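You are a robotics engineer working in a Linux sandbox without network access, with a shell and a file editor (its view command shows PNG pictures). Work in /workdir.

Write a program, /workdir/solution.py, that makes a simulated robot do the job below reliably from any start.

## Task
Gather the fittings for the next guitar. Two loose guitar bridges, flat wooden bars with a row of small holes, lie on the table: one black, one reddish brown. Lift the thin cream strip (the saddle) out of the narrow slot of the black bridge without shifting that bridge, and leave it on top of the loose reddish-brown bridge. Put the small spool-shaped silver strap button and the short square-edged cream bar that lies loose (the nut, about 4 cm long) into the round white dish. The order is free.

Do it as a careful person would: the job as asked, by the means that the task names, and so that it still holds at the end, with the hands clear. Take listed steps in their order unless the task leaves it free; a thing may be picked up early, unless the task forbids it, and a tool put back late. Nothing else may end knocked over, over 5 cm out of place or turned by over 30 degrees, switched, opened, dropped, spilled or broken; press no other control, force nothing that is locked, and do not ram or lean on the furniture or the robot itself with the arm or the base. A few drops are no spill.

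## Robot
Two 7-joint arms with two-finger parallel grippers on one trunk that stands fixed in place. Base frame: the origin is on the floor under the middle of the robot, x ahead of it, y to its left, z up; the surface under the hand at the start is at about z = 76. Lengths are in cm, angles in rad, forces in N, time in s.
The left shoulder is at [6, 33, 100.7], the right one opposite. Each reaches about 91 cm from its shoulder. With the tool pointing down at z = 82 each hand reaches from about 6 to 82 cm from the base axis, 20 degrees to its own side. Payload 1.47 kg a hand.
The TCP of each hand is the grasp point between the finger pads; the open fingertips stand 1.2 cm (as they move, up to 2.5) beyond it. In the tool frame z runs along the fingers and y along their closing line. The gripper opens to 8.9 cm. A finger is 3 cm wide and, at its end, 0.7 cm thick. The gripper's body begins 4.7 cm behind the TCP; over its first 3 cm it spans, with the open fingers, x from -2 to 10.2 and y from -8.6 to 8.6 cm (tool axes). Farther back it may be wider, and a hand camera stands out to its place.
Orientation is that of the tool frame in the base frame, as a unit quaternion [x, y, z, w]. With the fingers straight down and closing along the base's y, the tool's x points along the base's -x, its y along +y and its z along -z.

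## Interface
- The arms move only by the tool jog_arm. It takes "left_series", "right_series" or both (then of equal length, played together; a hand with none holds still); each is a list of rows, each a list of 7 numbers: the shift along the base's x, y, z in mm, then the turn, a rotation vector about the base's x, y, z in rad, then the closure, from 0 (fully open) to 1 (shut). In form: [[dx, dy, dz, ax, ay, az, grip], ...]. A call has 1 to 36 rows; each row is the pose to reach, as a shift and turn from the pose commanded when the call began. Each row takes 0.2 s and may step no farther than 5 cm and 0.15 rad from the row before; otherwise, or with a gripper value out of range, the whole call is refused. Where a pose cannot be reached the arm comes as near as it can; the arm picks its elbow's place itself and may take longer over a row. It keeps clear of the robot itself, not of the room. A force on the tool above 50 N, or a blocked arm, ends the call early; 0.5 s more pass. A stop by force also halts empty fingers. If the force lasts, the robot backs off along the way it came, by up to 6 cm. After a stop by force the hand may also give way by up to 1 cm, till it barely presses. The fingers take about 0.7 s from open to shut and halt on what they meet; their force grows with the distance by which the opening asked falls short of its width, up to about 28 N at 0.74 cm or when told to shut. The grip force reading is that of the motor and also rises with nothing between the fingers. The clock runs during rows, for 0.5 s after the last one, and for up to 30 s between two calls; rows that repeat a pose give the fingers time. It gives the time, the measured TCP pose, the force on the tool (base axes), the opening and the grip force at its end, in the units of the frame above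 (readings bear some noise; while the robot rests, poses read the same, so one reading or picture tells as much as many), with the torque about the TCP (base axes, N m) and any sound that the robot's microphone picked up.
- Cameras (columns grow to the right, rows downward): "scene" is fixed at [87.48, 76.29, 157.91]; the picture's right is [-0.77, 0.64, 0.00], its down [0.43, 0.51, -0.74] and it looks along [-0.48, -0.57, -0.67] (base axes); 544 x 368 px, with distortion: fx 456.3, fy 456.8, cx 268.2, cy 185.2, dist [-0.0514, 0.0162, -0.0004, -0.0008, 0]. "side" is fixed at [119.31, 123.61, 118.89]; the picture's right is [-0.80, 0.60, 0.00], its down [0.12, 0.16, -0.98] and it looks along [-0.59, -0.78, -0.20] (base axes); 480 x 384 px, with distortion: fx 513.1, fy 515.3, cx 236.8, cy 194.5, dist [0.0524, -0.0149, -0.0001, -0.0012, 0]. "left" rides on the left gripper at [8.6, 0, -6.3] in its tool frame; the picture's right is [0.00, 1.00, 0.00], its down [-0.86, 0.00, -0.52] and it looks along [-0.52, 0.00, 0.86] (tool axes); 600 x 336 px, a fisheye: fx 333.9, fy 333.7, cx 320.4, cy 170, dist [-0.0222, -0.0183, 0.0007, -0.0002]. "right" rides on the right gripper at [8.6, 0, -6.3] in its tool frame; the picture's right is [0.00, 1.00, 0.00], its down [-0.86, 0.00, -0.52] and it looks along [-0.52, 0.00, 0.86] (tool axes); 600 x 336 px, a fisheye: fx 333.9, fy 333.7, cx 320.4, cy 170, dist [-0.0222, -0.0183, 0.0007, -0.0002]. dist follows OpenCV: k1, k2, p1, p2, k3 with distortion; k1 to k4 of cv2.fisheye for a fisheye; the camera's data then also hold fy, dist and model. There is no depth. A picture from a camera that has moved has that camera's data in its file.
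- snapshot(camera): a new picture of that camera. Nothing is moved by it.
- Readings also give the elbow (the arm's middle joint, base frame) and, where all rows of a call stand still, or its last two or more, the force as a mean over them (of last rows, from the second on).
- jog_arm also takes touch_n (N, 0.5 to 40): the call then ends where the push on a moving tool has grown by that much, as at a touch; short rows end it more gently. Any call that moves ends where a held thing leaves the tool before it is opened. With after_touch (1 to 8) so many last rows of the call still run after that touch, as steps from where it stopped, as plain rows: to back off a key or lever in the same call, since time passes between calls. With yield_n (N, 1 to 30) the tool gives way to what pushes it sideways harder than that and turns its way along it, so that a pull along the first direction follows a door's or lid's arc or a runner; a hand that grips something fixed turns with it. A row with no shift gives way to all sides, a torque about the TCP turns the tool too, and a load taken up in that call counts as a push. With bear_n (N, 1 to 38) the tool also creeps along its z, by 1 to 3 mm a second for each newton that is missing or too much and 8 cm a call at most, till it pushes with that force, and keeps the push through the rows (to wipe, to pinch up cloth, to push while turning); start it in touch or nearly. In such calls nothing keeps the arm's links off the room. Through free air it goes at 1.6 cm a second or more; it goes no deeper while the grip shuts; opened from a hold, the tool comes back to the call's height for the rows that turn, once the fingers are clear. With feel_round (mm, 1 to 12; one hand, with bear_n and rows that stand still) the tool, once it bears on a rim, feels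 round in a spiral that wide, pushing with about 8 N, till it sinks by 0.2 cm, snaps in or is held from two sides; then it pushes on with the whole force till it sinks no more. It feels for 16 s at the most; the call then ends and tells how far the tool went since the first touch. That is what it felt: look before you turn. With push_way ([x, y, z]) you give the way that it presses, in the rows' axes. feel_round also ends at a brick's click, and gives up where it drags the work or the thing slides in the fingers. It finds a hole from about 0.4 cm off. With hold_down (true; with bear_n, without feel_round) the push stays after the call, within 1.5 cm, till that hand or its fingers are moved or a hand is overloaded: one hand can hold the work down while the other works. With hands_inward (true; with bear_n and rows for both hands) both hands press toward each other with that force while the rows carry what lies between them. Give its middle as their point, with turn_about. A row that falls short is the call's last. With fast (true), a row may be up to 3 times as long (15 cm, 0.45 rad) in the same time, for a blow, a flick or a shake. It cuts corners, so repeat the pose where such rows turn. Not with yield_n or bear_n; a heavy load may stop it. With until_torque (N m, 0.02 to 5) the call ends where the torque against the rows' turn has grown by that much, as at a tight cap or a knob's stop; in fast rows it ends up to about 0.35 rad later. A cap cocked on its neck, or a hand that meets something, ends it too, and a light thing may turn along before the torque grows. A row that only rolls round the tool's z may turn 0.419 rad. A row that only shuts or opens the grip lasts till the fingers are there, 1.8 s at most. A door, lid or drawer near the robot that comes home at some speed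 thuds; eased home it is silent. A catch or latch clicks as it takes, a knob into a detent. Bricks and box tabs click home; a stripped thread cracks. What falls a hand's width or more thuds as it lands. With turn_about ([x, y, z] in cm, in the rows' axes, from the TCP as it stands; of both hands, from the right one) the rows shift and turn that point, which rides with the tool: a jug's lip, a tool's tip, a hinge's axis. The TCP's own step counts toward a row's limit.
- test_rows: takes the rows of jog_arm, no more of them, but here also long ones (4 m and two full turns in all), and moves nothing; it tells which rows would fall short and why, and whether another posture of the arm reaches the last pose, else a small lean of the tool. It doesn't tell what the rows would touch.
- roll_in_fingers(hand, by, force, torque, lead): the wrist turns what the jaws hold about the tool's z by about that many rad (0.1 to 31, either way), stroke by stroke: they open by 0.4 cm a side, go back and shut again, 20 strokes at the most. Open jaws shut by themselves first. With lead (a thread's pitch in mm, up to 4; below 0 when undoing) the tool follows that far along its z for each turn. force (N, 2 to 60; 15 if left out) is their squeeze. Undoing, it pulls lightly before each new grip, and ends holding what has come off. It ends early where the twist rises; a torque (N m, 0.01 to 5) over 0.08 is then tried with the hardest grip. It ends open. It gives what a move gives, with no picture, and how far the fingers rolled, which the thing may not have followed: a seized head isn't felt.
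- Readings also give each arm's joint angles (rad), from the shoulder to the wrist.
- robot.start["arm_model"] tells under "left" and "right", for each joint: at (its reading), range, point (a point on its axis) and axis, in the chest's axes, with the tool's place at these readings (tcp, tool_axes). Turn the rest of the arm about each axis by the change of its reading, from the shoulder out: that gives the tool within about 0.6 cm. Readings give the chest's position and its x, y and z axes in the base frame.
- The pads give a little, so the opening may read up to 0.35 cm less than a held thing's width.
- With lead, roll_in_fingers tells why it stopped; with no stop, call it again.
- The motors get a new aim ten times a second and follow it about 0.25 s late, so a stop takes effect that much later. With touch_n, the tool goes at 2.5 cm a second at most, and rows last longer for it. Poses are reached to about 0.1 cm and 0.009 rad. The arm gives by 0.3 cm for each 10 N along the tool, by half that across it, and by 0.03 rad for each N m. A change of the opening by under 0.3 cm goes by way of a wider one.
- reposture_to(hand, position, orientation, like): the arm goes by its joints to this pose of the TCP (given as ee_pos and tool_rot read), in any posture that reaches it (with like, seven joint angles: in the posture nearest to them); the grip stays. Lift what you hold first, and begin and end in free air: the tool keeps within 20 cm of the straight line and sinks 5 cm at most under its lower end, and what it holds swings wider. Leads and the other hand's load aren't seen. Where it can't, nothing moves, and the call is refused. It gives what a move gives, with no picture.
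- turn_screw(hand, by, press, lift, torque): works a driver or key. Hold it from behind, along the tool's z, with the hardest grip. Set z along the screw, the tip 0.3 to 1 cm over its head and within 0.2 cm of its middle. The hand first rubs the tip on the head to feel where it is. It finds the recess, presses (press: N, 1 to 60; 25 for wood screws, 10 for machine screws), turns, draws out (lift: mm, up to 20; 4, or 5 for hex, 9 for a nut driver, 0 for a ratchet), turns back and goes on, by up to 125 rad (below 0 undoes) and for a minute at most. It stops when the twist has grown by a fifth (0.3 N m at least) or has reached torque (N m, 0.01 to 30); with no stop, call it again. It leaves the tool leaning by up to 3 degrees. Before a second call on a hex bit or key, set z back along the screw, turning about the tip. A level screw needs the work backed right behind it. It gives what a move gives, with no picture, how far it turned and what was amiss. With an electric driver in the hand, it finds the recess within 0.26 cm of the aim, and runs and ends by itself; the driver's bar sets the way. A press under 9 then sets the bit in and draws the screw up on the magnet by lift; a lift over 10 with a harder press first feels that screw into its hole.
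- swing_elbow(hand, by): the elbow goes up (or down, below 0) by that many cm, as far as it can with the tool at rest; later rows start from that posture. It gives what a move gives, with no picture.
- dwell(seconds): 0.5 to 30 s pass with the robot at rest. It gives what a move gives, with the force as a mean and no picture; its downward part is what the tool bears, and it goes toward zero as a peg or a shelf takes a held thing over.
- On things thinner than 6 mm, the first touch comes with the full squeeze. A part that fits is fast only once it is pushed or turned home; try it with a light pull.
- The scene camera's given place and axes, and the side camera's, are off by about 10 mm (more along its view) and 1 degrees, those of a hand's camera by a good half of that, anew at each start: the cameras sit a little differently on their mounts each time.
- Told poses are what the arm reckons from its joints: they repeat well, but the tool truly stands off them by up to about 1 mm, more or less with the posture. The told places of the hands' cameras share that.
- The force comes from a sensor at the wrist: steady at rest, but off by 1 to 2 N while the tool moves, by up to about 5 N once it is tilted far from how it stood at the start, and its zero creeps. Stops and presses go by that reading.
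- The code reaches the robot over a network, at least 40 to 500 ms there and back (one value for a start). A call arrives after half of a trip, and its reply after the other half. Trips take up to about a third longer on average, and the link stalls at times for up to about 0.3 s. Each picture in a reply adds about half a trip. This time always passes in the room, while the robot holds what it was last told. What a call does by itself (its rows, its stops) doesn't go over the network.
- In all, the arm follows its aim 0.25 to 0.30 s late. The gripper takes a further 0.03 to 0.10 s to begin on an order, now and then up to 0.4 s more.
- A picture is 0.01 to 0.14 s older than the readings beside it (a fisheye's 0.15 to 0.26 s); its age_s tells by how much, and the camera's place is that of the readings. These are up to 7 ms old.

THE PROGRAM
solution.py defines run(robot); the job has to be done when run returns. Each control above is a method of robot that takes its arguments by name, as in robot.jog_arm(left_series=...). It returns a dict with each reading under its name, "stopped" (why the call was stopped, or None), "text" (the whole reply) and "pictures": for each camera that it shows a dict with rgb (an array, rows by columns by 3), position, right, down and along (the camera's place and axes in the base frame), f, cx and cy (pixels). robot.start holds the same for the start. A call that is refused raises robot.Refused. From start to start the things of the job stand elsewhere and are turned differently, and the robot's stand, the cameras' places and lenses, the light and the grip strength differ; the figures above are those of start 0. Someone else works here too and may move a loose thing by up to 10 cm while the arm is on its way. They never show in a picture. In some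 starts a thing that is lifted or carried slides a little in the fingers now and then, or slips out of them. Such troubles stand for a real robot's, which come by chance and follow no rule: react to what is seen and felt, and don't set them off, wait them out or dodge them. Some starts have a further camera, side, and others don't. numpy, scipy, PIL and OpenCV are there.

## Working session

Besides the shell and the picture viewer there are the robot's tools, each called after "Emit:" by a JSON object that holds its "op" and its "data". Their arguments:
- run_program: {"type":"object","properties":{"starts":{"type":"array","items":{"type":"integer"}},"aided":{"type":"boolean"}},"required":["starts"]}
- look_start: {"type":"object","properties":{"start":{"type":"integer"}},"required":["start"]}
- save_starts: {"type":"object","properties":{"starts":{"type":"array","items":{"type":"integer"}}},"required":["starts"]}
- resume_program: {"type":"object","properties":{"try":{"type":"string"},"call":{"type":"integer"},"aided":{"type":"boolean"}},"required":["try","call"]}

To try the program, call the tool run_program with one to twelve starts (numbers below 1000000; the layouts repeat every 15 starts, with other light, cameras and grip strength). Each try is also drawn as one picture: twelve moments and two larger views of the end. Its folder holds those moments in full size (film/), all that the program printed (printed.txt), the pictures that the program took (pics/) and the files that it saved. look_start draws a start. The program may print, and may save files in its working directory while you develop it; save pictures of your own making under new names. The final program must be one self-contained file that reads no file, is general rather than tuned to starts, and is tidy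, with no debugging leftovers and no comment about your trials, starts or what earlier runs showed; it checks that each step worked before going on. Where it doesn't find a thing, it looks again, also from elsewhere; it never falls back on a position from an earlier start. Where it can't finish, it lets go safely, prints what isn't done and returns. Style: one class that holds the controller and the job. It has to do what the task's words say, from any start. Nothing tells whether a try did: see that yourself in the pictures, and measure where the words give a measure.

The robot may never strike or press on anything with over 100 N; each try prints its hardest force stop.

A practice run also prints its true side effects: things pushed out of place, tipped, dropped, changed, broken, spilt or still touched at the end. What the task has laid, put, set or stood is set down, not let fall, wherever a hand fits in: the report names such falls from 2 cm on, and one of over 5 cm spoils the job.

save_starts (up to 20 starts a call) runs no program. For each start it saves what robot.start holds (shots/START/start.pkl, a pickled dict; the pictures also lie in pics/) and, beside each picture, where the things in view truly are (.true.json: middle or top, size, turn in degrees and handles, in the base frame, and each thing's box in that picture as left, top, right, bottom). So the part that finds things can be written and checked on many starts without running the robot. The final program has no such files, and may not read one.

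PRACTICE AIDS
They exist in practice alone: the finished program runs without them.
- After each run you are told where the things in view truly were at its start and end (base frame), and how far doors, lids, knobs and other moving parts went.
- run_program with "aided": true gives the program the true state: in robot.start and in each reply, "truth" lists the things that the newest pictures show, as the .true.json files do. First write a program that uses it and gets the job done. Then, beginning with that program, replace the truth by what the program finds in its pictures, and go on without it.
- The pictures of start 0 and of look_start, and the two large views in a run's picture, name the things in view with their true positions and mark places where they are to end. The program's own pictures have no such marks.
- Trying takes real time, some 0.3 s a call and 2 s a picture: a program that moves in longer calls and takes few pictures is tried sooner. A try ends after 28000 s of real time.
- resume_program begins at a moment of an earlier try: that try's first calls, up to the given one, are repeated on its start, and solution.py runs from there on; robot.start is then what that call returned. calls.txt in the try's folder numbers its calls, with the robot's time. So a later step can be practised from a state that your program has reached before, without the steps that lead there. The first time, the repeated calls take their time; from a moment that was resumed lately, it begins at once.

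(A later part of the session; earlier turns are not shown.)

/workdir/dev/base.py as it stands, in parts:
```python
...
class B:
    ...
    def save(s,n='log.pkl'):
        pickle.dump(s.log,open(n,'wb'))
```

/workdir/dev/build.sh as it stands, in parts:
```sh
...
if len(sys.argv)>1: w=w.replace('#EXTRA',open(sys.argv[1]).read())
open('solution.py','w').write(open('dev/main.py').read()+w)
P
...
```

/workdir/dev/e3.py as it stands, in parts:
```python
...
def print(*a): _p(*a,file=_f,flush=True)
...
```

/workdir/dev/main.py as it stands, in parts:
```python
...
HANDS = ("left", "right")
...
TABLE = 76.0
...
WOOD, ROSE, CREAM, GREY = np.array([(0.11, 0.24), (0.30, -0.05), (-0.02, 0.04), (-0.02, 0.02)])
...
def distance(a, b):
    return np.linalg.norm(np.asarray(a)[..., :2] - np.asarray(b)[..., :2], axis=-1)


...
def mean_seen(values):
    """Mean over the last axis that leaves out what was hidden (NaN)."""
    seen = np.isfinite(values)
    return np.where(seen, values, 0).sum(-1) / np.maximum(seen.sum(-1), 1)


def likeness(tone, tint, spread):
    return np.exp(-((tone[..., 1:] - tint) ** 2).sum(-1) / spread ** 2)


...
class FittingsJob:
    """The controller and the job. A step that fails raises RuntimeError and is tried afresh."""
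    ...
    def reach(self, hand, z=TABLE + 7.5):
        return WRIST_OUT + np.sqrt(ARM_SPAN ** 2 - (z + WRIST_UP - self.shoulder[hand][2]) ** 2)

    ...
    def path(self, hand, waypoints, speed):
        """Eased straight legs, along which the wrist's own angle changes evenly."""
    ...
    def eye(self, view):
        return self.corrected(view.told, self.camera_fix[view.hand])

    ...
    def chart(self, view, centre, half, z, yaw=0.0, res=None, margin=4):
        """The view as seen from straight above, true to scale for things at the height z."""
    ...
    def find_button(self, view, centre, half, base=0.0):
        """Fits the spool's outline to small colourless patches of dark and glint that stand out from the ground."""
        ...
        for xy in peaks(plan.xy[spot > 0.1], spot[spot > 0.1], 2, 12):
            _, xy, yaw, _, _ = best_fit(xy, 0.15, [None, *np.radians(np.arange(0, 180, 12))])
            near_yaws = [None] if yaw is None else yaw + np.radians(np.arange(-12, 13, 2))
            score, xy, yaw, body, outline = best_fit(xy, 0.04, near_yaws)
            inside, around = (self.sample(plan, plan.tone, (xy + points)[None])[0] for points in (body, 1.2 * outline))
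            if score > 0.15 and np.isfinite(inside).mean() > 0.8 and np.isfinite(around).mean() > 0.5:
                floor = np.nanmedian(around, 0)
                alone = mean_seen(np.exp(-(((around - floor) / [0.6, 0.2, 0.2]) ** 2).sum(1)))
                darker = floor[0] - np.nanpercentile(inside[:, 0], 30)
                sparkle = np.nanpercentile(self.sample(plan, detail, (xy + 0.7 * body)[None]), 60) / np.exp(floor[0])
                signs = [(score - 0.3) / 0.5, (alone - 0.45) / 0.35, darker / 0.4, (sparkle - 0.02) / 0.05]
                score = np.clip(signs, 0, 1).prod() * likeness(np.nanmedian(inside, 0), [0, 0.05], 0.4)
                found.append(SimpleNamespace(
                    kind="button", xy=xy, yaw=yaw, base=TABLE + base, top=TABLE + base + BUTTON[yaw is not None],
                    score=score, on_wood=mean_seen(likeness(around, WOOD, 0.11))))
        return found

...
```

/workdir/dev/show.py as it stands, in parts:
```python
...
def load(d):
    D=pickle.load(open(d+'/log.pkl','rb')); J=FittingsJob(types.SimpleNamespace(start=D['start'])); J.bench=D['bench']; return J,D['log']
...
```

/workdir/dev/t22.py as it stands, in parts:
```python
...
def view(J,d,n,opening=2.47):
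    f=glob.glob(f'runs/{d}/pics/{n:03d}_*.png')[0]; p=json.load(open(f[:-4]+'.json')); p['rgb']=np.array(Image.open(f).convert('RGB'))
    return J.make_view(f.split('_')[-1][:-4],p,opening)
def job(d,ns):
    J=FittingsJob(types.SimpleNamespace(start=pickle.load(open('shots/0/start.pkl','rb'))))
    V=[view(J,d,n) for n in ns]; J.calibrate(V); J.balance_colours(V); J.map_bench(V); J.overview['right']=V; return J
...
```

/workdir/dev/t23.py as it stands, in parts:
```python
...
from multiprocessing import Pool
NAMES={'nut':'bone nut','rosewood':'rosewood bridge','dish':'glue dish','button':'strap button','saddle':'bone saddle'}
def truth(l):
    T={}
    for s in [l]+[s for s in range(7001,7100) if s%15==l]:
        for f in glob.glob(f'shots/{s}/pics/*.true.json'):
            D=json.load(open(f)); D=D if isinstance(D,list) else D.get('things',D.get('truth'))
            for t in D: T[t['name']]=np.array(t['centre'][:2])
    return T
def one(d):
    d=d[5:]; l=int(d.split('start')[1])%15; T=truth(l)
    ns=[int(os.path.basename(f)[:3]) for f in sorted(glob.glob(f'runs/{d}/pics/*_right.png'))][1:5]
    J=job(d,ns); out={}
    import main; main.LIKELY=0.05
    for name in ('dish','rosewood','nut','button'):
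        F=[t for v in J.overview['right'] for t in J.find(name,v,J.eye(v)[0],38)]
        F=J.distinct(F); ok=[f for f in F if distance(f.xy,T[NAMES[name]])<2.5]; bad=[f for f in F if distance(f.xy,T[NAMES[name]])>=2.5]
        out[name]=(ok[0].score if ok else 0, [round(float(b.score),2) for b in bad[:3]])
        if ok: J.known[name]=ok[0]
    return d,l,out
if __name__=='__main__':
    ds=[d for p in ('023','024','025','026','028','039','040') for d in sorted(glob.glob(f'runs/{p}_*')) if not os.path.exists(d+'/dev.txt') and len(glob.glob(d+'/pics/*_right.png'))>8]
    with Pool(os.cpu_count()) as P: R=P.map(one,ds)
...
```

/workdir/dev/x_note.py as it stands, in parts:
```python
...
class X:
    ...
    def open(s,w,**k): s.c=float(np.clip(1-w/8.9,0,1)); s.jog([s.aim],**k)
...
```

```bash
cd /workdir; cat > dev/t24.py <<'P'
import sys,re,os; sys.path.insert(0,'dev')
src=open('dev/main.py').read().replace("score=score, on_wood=mean_seen(likeness(around, WOOD, 0.11))))","score=score, on_wood=mean_seen(likeness(around, WOOD, 0.11)), signs=np.r_[signs, likeness(np.nanmedian(inside, 0), [0, 0.05], 0.4), floor[0]-np.nanpercentile(inside[:,0],10), np.nanmedian(inside,0)[1:]-floor[1:]]))")
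open('/tmp/main.py','w').write(src); sys.path.insert(0,'/tmp'); import main
from t23 import *
def one(d):
    d=d[5:]; l=int(d.split('start')[1])%15; T=truth(l)['strap button']
    ns=[int(os.path.basename(f)[:3]) for f in sorted(glob.glob(f'runs/{d}/pics/*_right.png'))][1:5]
    J=job(d,ns); out=[]
    for k,v in enumerate(J.overview['right']):
        for t in J.find_button(v,J.eye(v)[0],38):
            if any(distance(t.xy,J.shoulder[h])<J.reach(h)+3 for h in HANDS): out.append((k,distance(t.xy,T),t.xy,t.score,t.on_wood,t.signs))
    return d,l,out,J.camera_fix,J.colour_cast
if __name__=='__main__':
    ds=[d for p in ('016','023','028','039','040') for d in sorted(glob.glob(f'runs/{p}_*')) if len(glob.glob(d+'/pics/*_right.png'))>8]
    with Pool(2) as P: R=P.map(one,ds)
    pickle.dump(R,open('/tmp/t24.pkl','wb'))
    for d,l,out,_,_ in R:
        if l in (13,):
            for o in out:
                if o[1]<1.2: print(d,o[0],'%.2f'%o[3],o[5])
P
time OMP_NUM_THREADS=1 python3 dev/t24.py 2>&1 | tail -20
```

```text
016_start118 0 0.36 [ 1.24  1.53  0.38  3.07  0.92  0.48 -0.21 -0.29]
016_start118 2 0.20 [ 0.87  0.24  1.08  1.26  0.99  0.64 -0.16 -0.22]
023_start129013 0 0.24 [ 1.21  1.54  0.25  3.53  0.96  0.53 -0.19 -0.25]
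023_start129013 2 0.05 [ 0.73  0.07  1.36  1.67  0.98  0.72 -0.18 -0.21]
040_start775513 0 0.27 [ 1.19  1.53  0.29  2.28  0.94  0.45 -0.2  -0.27]
040_start775513 2 0.14 [ 0.84  0.16  1.09  1.21  0.99  0.62 -0.17 -0.21]
real	2m3.294s
user	3m34.112s
sys	0m14.270s
```

```bash
cd /workdir; cat > dev/t25.py <<'P'
import pickle,numpy as np
np.set_printoptions(precision=2,suppress=True,linewidth=200)
R=pickle.load(open('/tmp/t24.pkl','rb'))
def ev(name,f):
    T=[];F=[];A=[]
    for d,l,out,_,_ in R:
        sc=[(o[1],f(o[5])*np.interp(o[4],[.15,.55],[.45,1])) for o in out]
        T.append(max([s for e,s in sc if e<1.5]+[0])); F.append(max([s for e,s in sc if e>2.5]+[0])); A+=[s for e,s in sc if e<1.0]
    T,F=np.array(T),np.array(F)
    print(name,'true lowest',np.sort(T)[:6],'all true views pct',np.percentile(A,[10,25,50]),'false top',np.sort(F)[::-1][:8],'false>true',(F>T).sum())
c=lambda x:np.clip(x,0,1)
ev('now      ',lambda s:c(s[:4]).prod()*s[4])
for k in (0.5,0.6,0.7): ev('p10/%.1f  '%k,lambda s:c(s[[0,1,3]]).prod()*s[4]*c(s[5]/k))
ev('mean     ',lambda s:c(s[[0,1,3]]).prod()*s[4]*c((s[5]+s[2]*.4)/2/0.45))
P
python3 dev/t25.py
```

```text
now       true lowest [0.24 0.27 0.36 0.74 0.95 0.96] all true views pct [0.52 0.87 0.97] false top [0.58 0.48 0.37 0.36 0.35 0.35 0.33 0.31] false>true 1
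p10/0.5   true lowest [0.84 0.9  0.95 0.95 0.96 0.96] all true views pct [0.58 0.9  0.97] false top [0.96 0.7  0.62 0.61 0.61 0.58 0.58 0.51] false>true 0
p10/0.6   true lowest [0.7  0.75 0.85 0.95 0.95 0.96] all true views pct [0.57 0.9  0.97] false top [0.96 0.58 0.58 0.51 0.51 0.51 0.48 0.48] false>true 0
p10/0.7   true lowest [0.6  0.64 0.73 0.85 0.88 0.91] all true views pct [0.56 0.85 0.97] false top [0.87 0.58 0.5  0.48 0.44 0.44 0.43 0.41] false>true 0
mean      true lowest [0.59 0.66 0.67 0.83 0.95 0.96] all true views pct [0.58 0.89 0.97] false top [0.77 0.58 0.48 0.37 0.36 0.36 0.35 0.33] false>true 0
```

```bash
cd /workdir; cat > dev/t26.py <<'P'
import sys,os; sys.path.insert(0,'dev')
from t22 import *
R=pickle.load(open('/tmp/t24.pkl','rb')); c=lambda x:np.clip(x,0,1)
f=lambda s:c(s[[0,1,3]]).prod()*s[4]*c((s[5]+s[2]*.4)/2/0.45)
B=sorted([(f(o[5])*np.interp(o[4],[.15,.55],[.45,1]),d,o,fix,cast) for d,l,out,fix,cast in R for o in out if o[1]>2.5],key=lambda b:-b[0])[:10]; tiles=[]
for s,d,o,fix,cast in B:
    J=FittingsJob(types.SimpleNamespace(start=pickle.load(open('shots/0/start.pkl','rb')))); J.camera_fix=fix; J.colour_cast=cast
    ns=[int(os.path.basename(f)[:3]) for f in sorted(glob.glob(f'runs/{d}/pics/*_right.png'))][1:5]
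    tiles.append(J.chart(view(J,d,ns[o[0]]),o[2],4,TABLE+.75,res=0.04).rgb.astype(np.uint8)); print('%.2f'%s,'old %.2f'%o[3],d,o[0],o[2],'wood %.2f'%o[4])
Image.fromarray(np.vstack([np.hstack(tiles[:5]),np.hstack(tiles[5:])])).save('/tmp/m.png')
P
python3 dev/t26.py
```

```text
0.77 old 0.21 040_start870020 1 [ 55.9  -32.25] wood 0.98
0.58 old 0.58 023_start115512 1 [ 35.57 -37.81] wood 0.64
0.48 old 0.00 040_start870020 0 [ 54.38 -33.24] wood 0.94
0.48 old 0.48 023_start48007 0 [ 58.67 -25.43] wood 0.78
0.37 old 0.37 028_start304507 0 [ 58.67 -25.54] wood 0.70
0.36 old 0.10 016_start116 3 [ 49.94 -33.45] wood 0.95
0.36 old 0.36 039_start681006 2 [ 64.85 -30.18] wood 0.70
0.35 old 0.35 040_start870020 2 [ 42.54 -31.  ] wood 0.59
0.35 old 0.01 039_start681006 2 [39.71 -8.28] wood 0.81
0.35 old 0.45 040_start910523 3 [ 53.1  -32.99] wood 0.38
```

View /tmp/m.png

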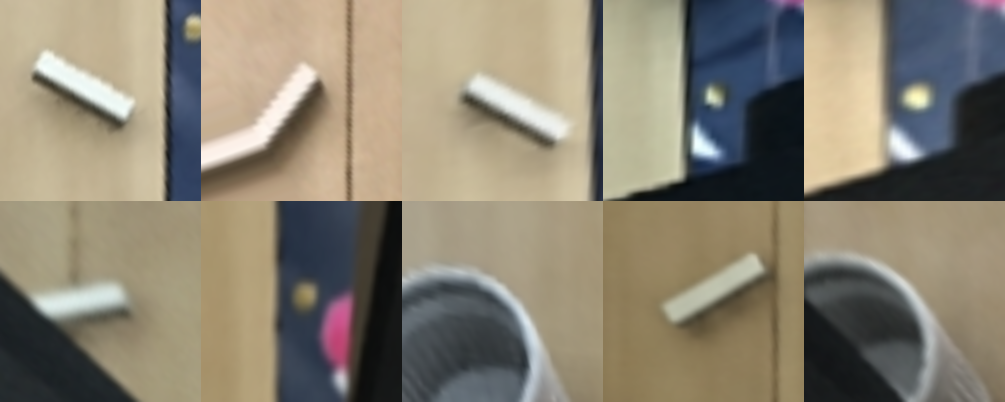

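```bash
cd /workdir; cat >> dev/t25.py <<'P'
for k in (0.45,0.5): ev('floor %.2f'%k,lambda s:c(s[[0,1,3]]).prod()*s[4]*np.clip(s[2],k,1))
P
python3 dev/t25.py | tail -2; python3 - <<'P'
s=open('dev/main.py').read()
old="""                darker = floor[0] - np.nanpercentile(inside[:, 0], 30)
"""
new="""                darker = max(0.2, floor[0] - np.nanpercentile(inside[:, 0], 30))  # all glint is still worth a look
"""
assert old in s; open('dev/main.py','w').write(s.replace(old,new))
P
awk 'length>120' dev/main.py | wc -l; python3 dev/t22.py | cut -c1-170; cp dev/main.py solution.py; cp dev/main.py dev/main_v7.py; python3 -c "
print([(s,s%15) for s in (930013,941008,952003,963013)])
print([(s,s%15) for s in [400005+k*13501 for k in range(15)]])"
```

```text
floor 0.45 true lowest [0.42 0.42 0.43 0.74 0.95 0.96] all true views pct [0.52 0.87 0.97] false top [0.58 0.48 0.43 0.4  0.38 0.38 0.37 0.37] false>true 0
floor 0.50 true lowest [0.46 0.47 0.48 0.74 0.95 0.96] all true views pct [0.52 0.87 0.97] false top [0.58 0.48 0.48 0.44 0.42 0.42 0.41 0.4 ] false>true 0
0
6 [(np.float64(0.47), array([ 0.06, -0.05]), 1, np.float64(0.94)), (np.float64(0.06), array([-2.29,  0.4 ]), -69, np.float64(0.5))]
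9 []
14 [(np.float64(0.14), array([-0.12,  0.  ]), 15, np.float64(0.42)), (np.float64(0.0), array([-1.28,  2.13]), -1, np.float64(0.28))]
18 []
55 [(np.float64(0.47), array([ 0.06, -0.04]), -3, np.float64(0.92)), (np.float64(0.09), array([-2.35,  0.5 ]), -69, np.float64(0.51))]
66 []
71 [(np.float64(0.8), array([ 0.06, -0.03]), -17, np.float64(0.76)), (np.float64(0.0), array([-2.03,  0.85]), 51, np.float64(0.44))]
75 [(np.float64(0.67), array([-0.09, -0.04]), 5, np.float64(0.53))]
78 [(np.float64(0.78), array([0.09, 0.05]), -11, np.float64(0.82))]
82 [(np.float64(0.94), array([-0.04, -0.09]), 5, np.float64(0.65))]
[(930013, 13), (941008, 13), (952003, 13), (963013, 13)]
[(400005, 0), (413506, 1), (427007, 2), (440508, 3), (454009, 4), (467510, 5), (481011, 6), (494512, 7), (508013, 8), (521514, 9), (535015, 10), (548516, 11), (562017, 12), (575518, 13), (589019, 14)]
```

Emit:
{"op": "run_program", "data": {"starts": [930013,941008,952003,400005,413506,427007,440508,454009,467510]}}

```text
start 930013: the program ran to its end; ended at 208 s after 132 calls; force stops 0; side effects: none; picture: runs/041_start930013/film.png
truly, at the start (base frame, cm): bone saddle middle [69.2, 20.3, 77.1], turned -33.0 degrees; rosewood bridge middle [43.8, 1.5, 76.4], turned -2.0 degrees; strap button middle [28.4, 1.9, 76.7], turned -21.0 degrees; glue dish middle [53.1, -31.2, 77.7], turned 159.0 degrees; bone nut middle [38.0, -5.6, 76.3], turned 167.0 degrees; ebony bridge middle [68.9, 19.7, 76.7], turned -33.0 degrees; notebook cover middle [64.0, 62.9, 77.0], turned to -0.0 degrees (shut 0.0, open 170.0); black notebook middle [64.0, 62.9, 76.5], turned 8.0 degrees
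truly, at the end (base frame, cm): bone saddle middle [44.1, 1.5, 77.3], turned 179.0 degrees; rosewood bridge middle [43.8, 1.5, 76.4], turned -2.0 degrees; strap button middle [53.5, -30.9, 77.5], turned -50.0 degrees; glue dish middle [53.1, -31.2, 77.7], turned 159.0 degrees; bone nut middle [52.2, -32.0, 77.1], turned 130.0 degrees; ebony bridge middle [68.9, 19.7, 76.7], turned -33.0 degrees; notebook cover middle [64.0, 62.9, 77.0], turned to -0.0 degrees (shut 0.0, open 170.0); black notebook middle [64.0, 62.9, 76.5], turned 8.0 degrees; moisture meter key middle [66.6, -70.4, 78.2], slid to -0.0 (shut 0.0, open 0.2); moisture meter middle [67.1, -68.5, 77.1], turned 75.0 degrees; glue brush middle [63.5, -49.0, 76.8], turned 92.0 degrees; beeswax block middle [77.0, -64.0, 77.0], turned 60.0 degrees; felt buffing block middle [77.0, -74.0, 77.5], turned 20.0 degrees
truly, parts that move: notebook cover turns from 0 (shut) to 170 (open) degrees: -0 at the start, -0 to -0 on the way, -0 at the end; moisture meter key slides from 0 (shut) to 2 (open) mm: -0 at the start, -0 to -0 on the way, -0 at the end
All three fittings are in place.

start 941008: the program ran to its end; ended at 213 s after 133 calls; force stops 0; side effects: none; picture: runs/041_start941008/film.png
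truly, at the start (base frame, cm): bone saddle middle [69.2, 20.3, 77.1], turned -33.0 degrees; rosewood bridge middle [43.8, 1.5, 76.4], turned -2.0 degrees; strap button middle [28.4, 1.9, 76.7], turned -21.0 degrees; glue dish middle [53.1, -31.2, 77.7], turned 159.0 degrees; bone nut middle [38.0, -5.6, 76.3], turned 167.0 degrees; ebony bridge middle [68.9, 19.7, 76.7], turned -33.0 degrees; paper note middle [64.8, 8.3, 76.2], its own corners [[62.8, 2.9, 76.0], [69.9, 5.8, 76.1], [66.7, 13.6, 76.3], [59.6, 10.8, 76.0]], 100% lying open; pebble middle [70.1, 9.7, 76.9], turned 50.0 degrees; bridge pin middle [74.0, 9.7, 76.6], turned 25.0 degrees
truly, at the end (base frame, cm): bone saddle middle [43.6, 1.5, 77.3], turned 178.0 degrees; rosewood bridge middle [43.8, 1.5, 76.4], turned -2.0 degrees; strap button middle [53.2, -31.1, 77.5], turned -52.0 degrees; glue dish middle [53.1, -31.2, 77.7], turned 159.0 degrees; bone nut middle [52.2, -31.9, 77.1], turned 133.0 degrees; ebony bridge middle [68.8, 19.7, 76.7], turned -33.0 degrees; notebook cover middle [64.0, 62.9, 77.0], turned to -0.0 degrees (shut 0.0, open 170.0); black notebook middle [64.0, 62.9, 76.5], turned 8.0 degrees; moisture meter key middle [66.6, -70.4, 78.2], slid to -0.0 (shut 0.0, open 0.2); moisture meter middle [67.1, -68.5, 77.1], turned 75.0 degrees; glue brush middle [63.5, -49.0, 76.8], turned 92.0 degrees; beeswax block middle [77.0, -64.0, 77.0], turned 60.0 degrees; felt buffing block middle [77.0, -74.0, 77.5], turned 20.0 degrees
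truly, parts that move: notebook cover turns from 0 (shut) to 170 (open) degrees: -0 at the start, -0 to -0 on the way, -0 at the end; moisture meter key slides from 0 (shut) to 2 (open) mm: -0 at the start, -0 to -0 on the way, -0 at the end
All three fittings are in place.

start 952003: the program ran to its end; ended at 241 s after 134 calls; force stops 0; side effects: none; picture: runs/041_start952003/film.png
truly, at the start (base frame, cm): bone saddle middle [69.2, 20.3, 77.1], turned -33.0 degrees; rosewood bridge middle [43.8, 1.5, 76.4], turned -2.0 degrees; strap button middle [28.4, 1.9, 76.7], turned -21.0 degrees; glue dish middle [53.1, -31.2, 77.7], turned 159.0 degrees; bone nut middle [38.0, -5.6, 76.3], turned 167.0 degrees; ebony bridge middle [68.9, 19.7, 76.7], turned -33.0 degrees; glue brush middle [63.5, -49.0, 76.8], turned 92.0 degrees; paper note middle [64.8, 8.3, 76.2], its own corners [[62.8, 2.9, 76.0], [69.9, 5.8, 76.1], [66.7, 13.6, 76.3], [59.6, 10.8, 76.0]], 100% lying open; pebble middle [70.1, 9.7, 76.9], turned 50.0 degrees; bridge pin middle [74.0, 9.7, 76.6], turned 25.0 degrees
truly, at the end (base frame, cm): bone saddle middle [44.1, 1.3, 77.3], turned 178.0 degrees; rosewood bridge middle [43.8, 1.5, 76.4], turned -1.0 degrees; strap button middle [53.8, -30.8, 77.5], turned -51.0 degrees; glue dish middle [53.1, -31.2, 77.7], turned 159.0 degrees; bone nut middle [52.3, -32.2, 77.1], turned 138.0 degrees; ebony bridge middle [68.9, 19.8, 76.7], turned -34.0 degrees; notebook cover middle [64.0, 62.9, 77.0], turned to -0.0 degrees (shut 0.0, open 170.0); black notebook middle [64.0, 62.9, 76.5], turned 8.0 degrees; moisture meter key middle [66.6, -70.4, 78.2], slid to -0.0 (shut 0.0, open 0.2); moisture meter middle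 [67.1, -68.5, 77.1], turned 75.0 degrees; glue brush middle [63.5, -49.0, 76.8], turned 92.0 degrees; beeswax block middle [77.0, -64.0, 77.0], turned 60.0 degrees; felt buffing block middle [77.0, -74.0, 77.5], turned 20.0 degrees
truly, parts that move: notebook cover turns from 0 (shut) to 170 (open) degrees: -0 at the start, -0 to -0 on the way, -0 at the end; moisture meter key slides from 0 (shut) to 2 (open) mm: -0 at the start, -0 to -0 on the way, -0 at the end
All three fittings are in place.

start 400005: the program ran to its end; ended at 226 s after 133 calls; force stops 0; side effects: none; picture: runs/041_start400005/film.png
truly, at the start (base frame, cm): bone saddle middle [74.2, 20.3, 77.1], turned -33.0 degrees; rosewood bridge middle [52.4, -10.7, 76.4], turned 109.0 degrees; strap button middle [35.8, 1.4, 76.7], turned 110.0 degrees; glue dish middle [63.2, -6.0, 77.7], turned 69.0 degrees; bone nut middle [43.5, -24.6, 76.3], turned -98.0 degrees; ebony bridge middle [73.9, 19.7, 76.7], turned -33.0 degrees; paper note middle [69.8, 8.3, 76.2], its own corners [[67.8, 2.9, 76.0], [74.9, 5.8, 76.1], [71.7, 13.6, 76.3], [64.6, 10.8, 76.0]], 100% lying open; pebble middle [75.1, 9.7, 76.9], turned 50.0 degrees
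truly, at the end (base frame, cm): bone saddle middle [52.4, -11.0, 77.3], turned 109.0 degrees; rosewood bridge middle [52.3, -10.8, 76.4], turned 109.0 degrees; strap button middle [63.1, -5.9, 77.5], turned 94.0 degrees; glue dish middle [63.4, -5.9, 77.7], turned 68.0 degrees; bone nut middle [64.3, -5.8, 77.1], turned -86.0 degrees; ebony bridge middle [73.8, 19.7, 76.7], turned -33.0 degrees; notebook cover middle [69.0, 62.9, 77.0], turned to -0.0 degrees (shut 0.0, open 170.0); black notebook middle [69.0, 62.9, 76.5], turned 8.0 degrees; moisture meter key middle [71.6, -70.4, 78.2], slid to -0.0 (shut 0.0, open 0.2); glue brush middle [68.5, -49.0, 76.8], turned 92.0 degrees; moisture meter middle [72.1, -68.5, 77.1], turned 75.0 degrees; beeswax block middle [82.0, -64.0, 77.0], turned 60.0 degrees; felt buffing block middle [82.0, -74.0, 77.5], turned 20.0 degrees
truly, parts that move: notebook cover turns from 0 (shut) to 170 (open) degrees: -0 at the start, -0 to -0 on the way, -0 at the end; moisture meter key slides from 0 (shut) to 2 (open) mm: -0 at the start, -0 to -0 on the way, -0 at the end
All three fittings are in place.

start 413506: the program ran to its end; ended at 240 s after 133 calls; force stops 0; side effects: none; picture: runs/041_start413506/film.png
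truly, at the start (base frame, cm): bone saddle middle [69.2, 10.3, 77.1], turned -33.0 degrees; rosewood bridge middle [35.8, -19.1, 76.4], turned -112.0 degrees; strap button middle [38.4, -2.6, 76.7], turned 70.0 degrees; glue dish middle [46.1, -25.8, 77.7], turned 178.0 degrees; bone nut middle [32.1, -0.5, 76.3], turned 138.0 degrees; ebony bridge middle [68.9, 9.7, 76.7], turned -33.0 degrees; paper note middle [64.8, -1.7, 76.2], its own corners [[62.8, -7.1, 76.0], [69.9, -4.2, 76.1], [66.7, 3.6, 76.3], [59.6, 0.8, 76.0]], 100% lying open; pebble middle [70.1, -0.3, 76.9], turned 50.0 degrees; bridge pin middle [74.0, -0.3, 76.6], turned 25.0 degrees; pebble middle [76.8, 1.9, 76.9], turned 0.0 degrees; bridge pin middle [79.8, 1.2, 76.6], turned 12.0 degrees
truly, at the end (base frame, cm): bone saddle middle [35.9, -18.9, 77.3], turned -112.0 degrees; rosewood bridge middle [35.8, -19.1, 76.4], turned -112.0 degrees; strap button middle [46.5, -25.4, 77.5], turned 96.0 degrees; glue dish middle [46.1, -25.8, 77.7], turned 178.0 degrees; bone nut middle [45.3, -26.1, 77.1], turned 96.0 degrees; ebony bridge middle [68.9, 9.7, 76.7], turned -33.0 degrees; glue brush middle [63.5, -59.0, 76.8], turned 92.0 degrees; notebook cover middle [64.0, 52.9, 77.0], turned to -0.0 degrees (shut 0.0, open 170.0); black notebook middle [64.0, 52.9, 76.5], turned 8.0 degrees; moisture meter key middle [66.6, -80.4, 78.2], slid to -0.0 (shut 0.0, open 0.2); moisture meter middle [67.1, -78.5, 77.1], turned 75.0 degrees; beeswax block middle [77.0, -74.0, 77.0], turned 60.0 degrees; felt buffing block middle [77.0, -84.0, 77.5], turned 20.0 degrees
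truly, parts that move: notebook cover turns from 0 (shut) to 170 (open) degrees: -0 at the start, -0 to -0 on the way, -0 at the end; moisture meter key slides from 0 (shut) to 2 (open) mm: -0 at the start, -0 to -0 on the way, -0 at the end
All three fittings are in place.

start 427007: the program ran to its end; ended at 205 s after 133 calls; force stops 0; side effects: none; picture: runs/041_start427007/film.png
truly, at the start (base frame, cm): bone saddle middle [69.2, 20.3, 77.1], turned -33.0 degrees; rosewood bridge middle [39.3, 8.5, 76.4], turned 166.0 degrees; strap button middle [40.9, -7.4, 76.7], turned 60.0 degrees; glue dish middle [33.5, -24.8, 77.7], turned -174.0 degrees; bone nut middle [48.0, -27.5, 76.3], turned -103.0 degrees; ebony bridge middle [68.9, 19.7, 76.7], turned -33.0 degrees; glue brush middle [63.5, -49.0, 76.8], turned 92.0 degrees; notebook cover middle [64.0, 62.9, 77.0], turned to -0.0 degrees (shut 0.0, open 170.0); black notebook middle [64.0, 62.9, 76.5], turned 8.0 degrees
truly, at the end (base frame, cm): bone saddle middle [39.4, 8.6, 77.3], turned 166.0 degrees; rosewood bridge middle [39.3, 8.5, 76.4], turned 166.0 degrees; strap button middle [33.0, -24.8, 77.5], turned 87.0 degrees; glue dish middle [33.5, -24.9, 77.7], turned -174.0 degrees; bone nut middle [34.5, -25.0, 77.1], turned -92.0 degrees; ebony bridge middle [68.8, 19.7, 76.7], turned -33.0 degrees; notebook cover middle [64.0, 62.9, 77.0], turned to -0.0 degrees (shut 0.0, open 170.0); moisture meter key middle [66.6, -70.4, 78.2], slid to -0.0 (shut 0.0, open 0.2); moisture meter middle [67.1, -68.5, 77.1], turned 75.0 degrees; glue brush middle [63.5, -49.0, 76.8], turned 92.0 degrees; beeswax block middle [77.0, -64.0, 77.0], turned 60.0 degrees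; felt buffing block middle [77.0, -74.0, 77.5], turned 20.0 degrees
truly, parts that move: notebook cover turns from 0 (shut) to 170 (open) degrees: -0 at the start, -0 to -0 on the way, -0 at the end; moisture meter key slides from 0 (shut) to 2 (open) mm: -0 at the start, -0 to -0 on the way, -0 at the end
All three fittings are in place.

start 440508: the program ran to its end; ended at 188 s after 133 calls; force stops 0; side effects: none; picture: runs/041_start440508/film.png
truly, at the start (base frame, cm): bone saddle middle [74.2, 15.3, 77.1], turned -33.0 degrees; rosewood bridge middle [50.6, 2.9, 76.4], turned 16.0 degrees; strap button middle [42.0, -29.0, 76.7], turned -100.0 degrees; glue dish middle [55.0, -27.3, 77.7], turned 33.0 degrees; bone nut middle [60.7, -18.8, 76.3], turned 59.0 degrees; ebony bridge middle [73.9, 14.7, 76.7], turned -33.0 degrees; notebook cover middle [69.0, 57.9, 77.0], turned to -0.0 degrees (shut 0.0, open 170.0); black notebook middle [69.0, 57.9, 76.5], turned 8.0 degrees
truly, at the end (base frame, cm): bone saddle middle [51.1, 2.7, 77.3], turned -163.0 degrees; rosewood bridge middle [50.6, 2.9, 76.4], turned 16.0 degrees; strap button middle [54.7, -26.9, 77.5], turned -128.0 degrees; glue dish middle [55.0, -27.3, 77.7], turned 33.0 degrees; bone nut middle [55.5, -27.8, 77.1], turned 52.0 degrees; ebony bridge middle [73.9, 14.7, 76.7], turned -33.0 degrees; notebook cover middle [69.0, 57.9, 77.0], turned to -0.0 degrees (shut 0.0, open 170.0); glue brush middle [68.5, -54.0, 76.8], turned 92.0 degrees; black notebook middle [69.0, 57.9, 76.5], turned 8.0 degrees; moisture meter key middle [71.6, -75.4, 78.2], slid to -0.0 (shut 0.0, open 0.2); moisture meter middle [72.1, -73.5, 77.1], turned 75.0 degrees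; beeswax block middle [82.0, -69.0, 77.0], turned 60.0 degrees
truly, parts that move: notebook cover turns from 0 (shut) to 170 (open) degrees: -0 at the start, -0 to -0 on the way, -0 at the end; moisture meter key slides from 0 (shut) to 2 (open) mm: -0 at the start, -0 to -0 on the way, -0 at the end
All three fittings are in place.

start 454009: the program ran to its end; ended at 208 s after 132 calls; force stops 0; side effects: none; picture: runs/041_start454009/film.png
truly, at the start (base frame, cm): bone saddle middle [74.2, 20.3, 77.1], turned -33.0 degrees; rosewood bridge middle [55.0, 9.9, 76.4], turned -180.0 degrees; strap button middle [61.4, -14.9, 76.7], turned -126.0 degrees; glue dish middle [54.4, 2.3, 77.7], turned -15.0 degrees; bone nut middle [46.7, -30.9, 76.3], turned 49.0 degrees; ebony bridge middle [73.9, 19.7, 76.7], turned -33.0 degrees; notebook cover middle [69.0, 62.9, 77.0], turned to -0.0 degrees (shut 0.0, open 170.0); black notebook middle [69.0, 62.9, 76.5], turned 8.0 degrees
truly, at the end (base frame, cm): bone saddle middle [55.5, 9.9, 77.3], turned -179.0 degrees; rosewood bridge middle [55.0, 9.9, 76.4], turned -180.0 degrees; strap button middle [54.0, 2.4, 77.5], turned -98.0 degrees; glue dish middle [54.5, 2.3, 77.7], turned -16.0 degrees; bone nut middle [55.5, 2.2, 77.1], turned 81.0 degrees; ebony bridge middle [73.8, 19.7, 76.7], turned -33.0 degrees; notebook cover middle [69.0, 62.9, 77.0], turned to -0.0 degrees (shut 0.0, open 170.0); black notebook middle [69.0, 62.9, 76.5], turned 8.0 degrees; moisture meter key middle [71.6, -70.4, 78.2], slid to -0.0 (shut 0.0, open 0.2); moisture meter middle [72.1, -68.5, 77.1], turned 75.0 degrees; glue brush middle [68.5, -49.0, 76.8], turned 92.0 degrees;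 beeswax block middle [82.0, -64.0, 77.0], turned 60.0 degrees; felt buffing block middle [82.0, -74.0, 77.5], turned 20.0 degrees
truly, parts that move: notebook cover turns from 0 (shut) to 170 (open) degrees: -0 at the start, -0 to -0 on the way, -0 at the end; moisture meter key slides from 0 (shut) to 2 (open) mm: -0 at the start, -0 to -0 on the way, -0 at the end
All three fittings are in place.

start 467510: the program ran to its end; ended at 211 s after 132 calls; force stops 0; side effects: none; picture: runs/041_start467510/film.png
truly, at the start (base frame, cm): bone saddle middle [69.2, 15.3, 77.1], turned -33.0 degrees; rosewood bridge middle [43.2, -2.6, 76.4], turned -109.0 degrees; strap button middle [30.1, -14.7, 76.7], turned 167.0 degrees; glue dish middle [42.1, -25.6, 77.7], turned 15.0 degrees; bone nut middle [55.3, -33.2, 76.3], turned 29.0 degrees; ebony bridge middle [68.9, 14.7, 76.7], turned -33.0 degrees; notebook cover middle [64.0, 57.9, 77.0], turned to -0.0 degrees (shut 0.0, open 170.0); black notebook middle [64.0, 57.9, 76.5], turned 8.0 degrees; glue brush middle [63.5, -54.0, 76.8], turned 92.0 degrees
truly, at the end (base frame, cm): bone saddle middle [43.1, -2.4, 77.3], turned -108.0 degrees; rosewood bridge middle [43.2, -2.6, 76.4], turned -109.0 degrees; strap button middle [42.1, -25.5, 77.5], turned -138.0 degrees; glue dish middle [42.3, -25.8, 77.7], turned 14.0 degrees; bone nut middle [43.0, -26.5, 77.1], turned 43.0 degrees; ebony bridge middle [68.8, 14.7, 76.7], turned -33.0 degrees; notebook cover middle [64.0, 57.9, 77.0], turned to -0.0 degrees (shut 0.0, open 170.0); glue brush middle [63.5, -54.0, 76.8], turned 92.0 degrees; black notebook middle [64.0, 57.9, 76.5], turned 8.0 degrees; moisture meter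 key middle [66.6, -75.4, 78.2], slid to -0.0 (shut 0.0, open 0.2); moisture meter middle [67.1, -73.5, 77.1], turned 75.0 degrees; beeswax block middle [77.0, -69.0, 77.0], turned 60.0 degrees; felt buffing block middle [77.0, -79.0, 77.5], turned 20.0 degrees
truly, parts that move: notebook cover turns from 0 (shut) to 170 (open) degrees: -0 at the start, -0 to -0 on the way, -0 at the end; moisture meter key slides from 0 (shut) to 2 (open) mm: -0 at the start, -0 to -0 on the way, -0 at the end
All three fittings are in place.
```

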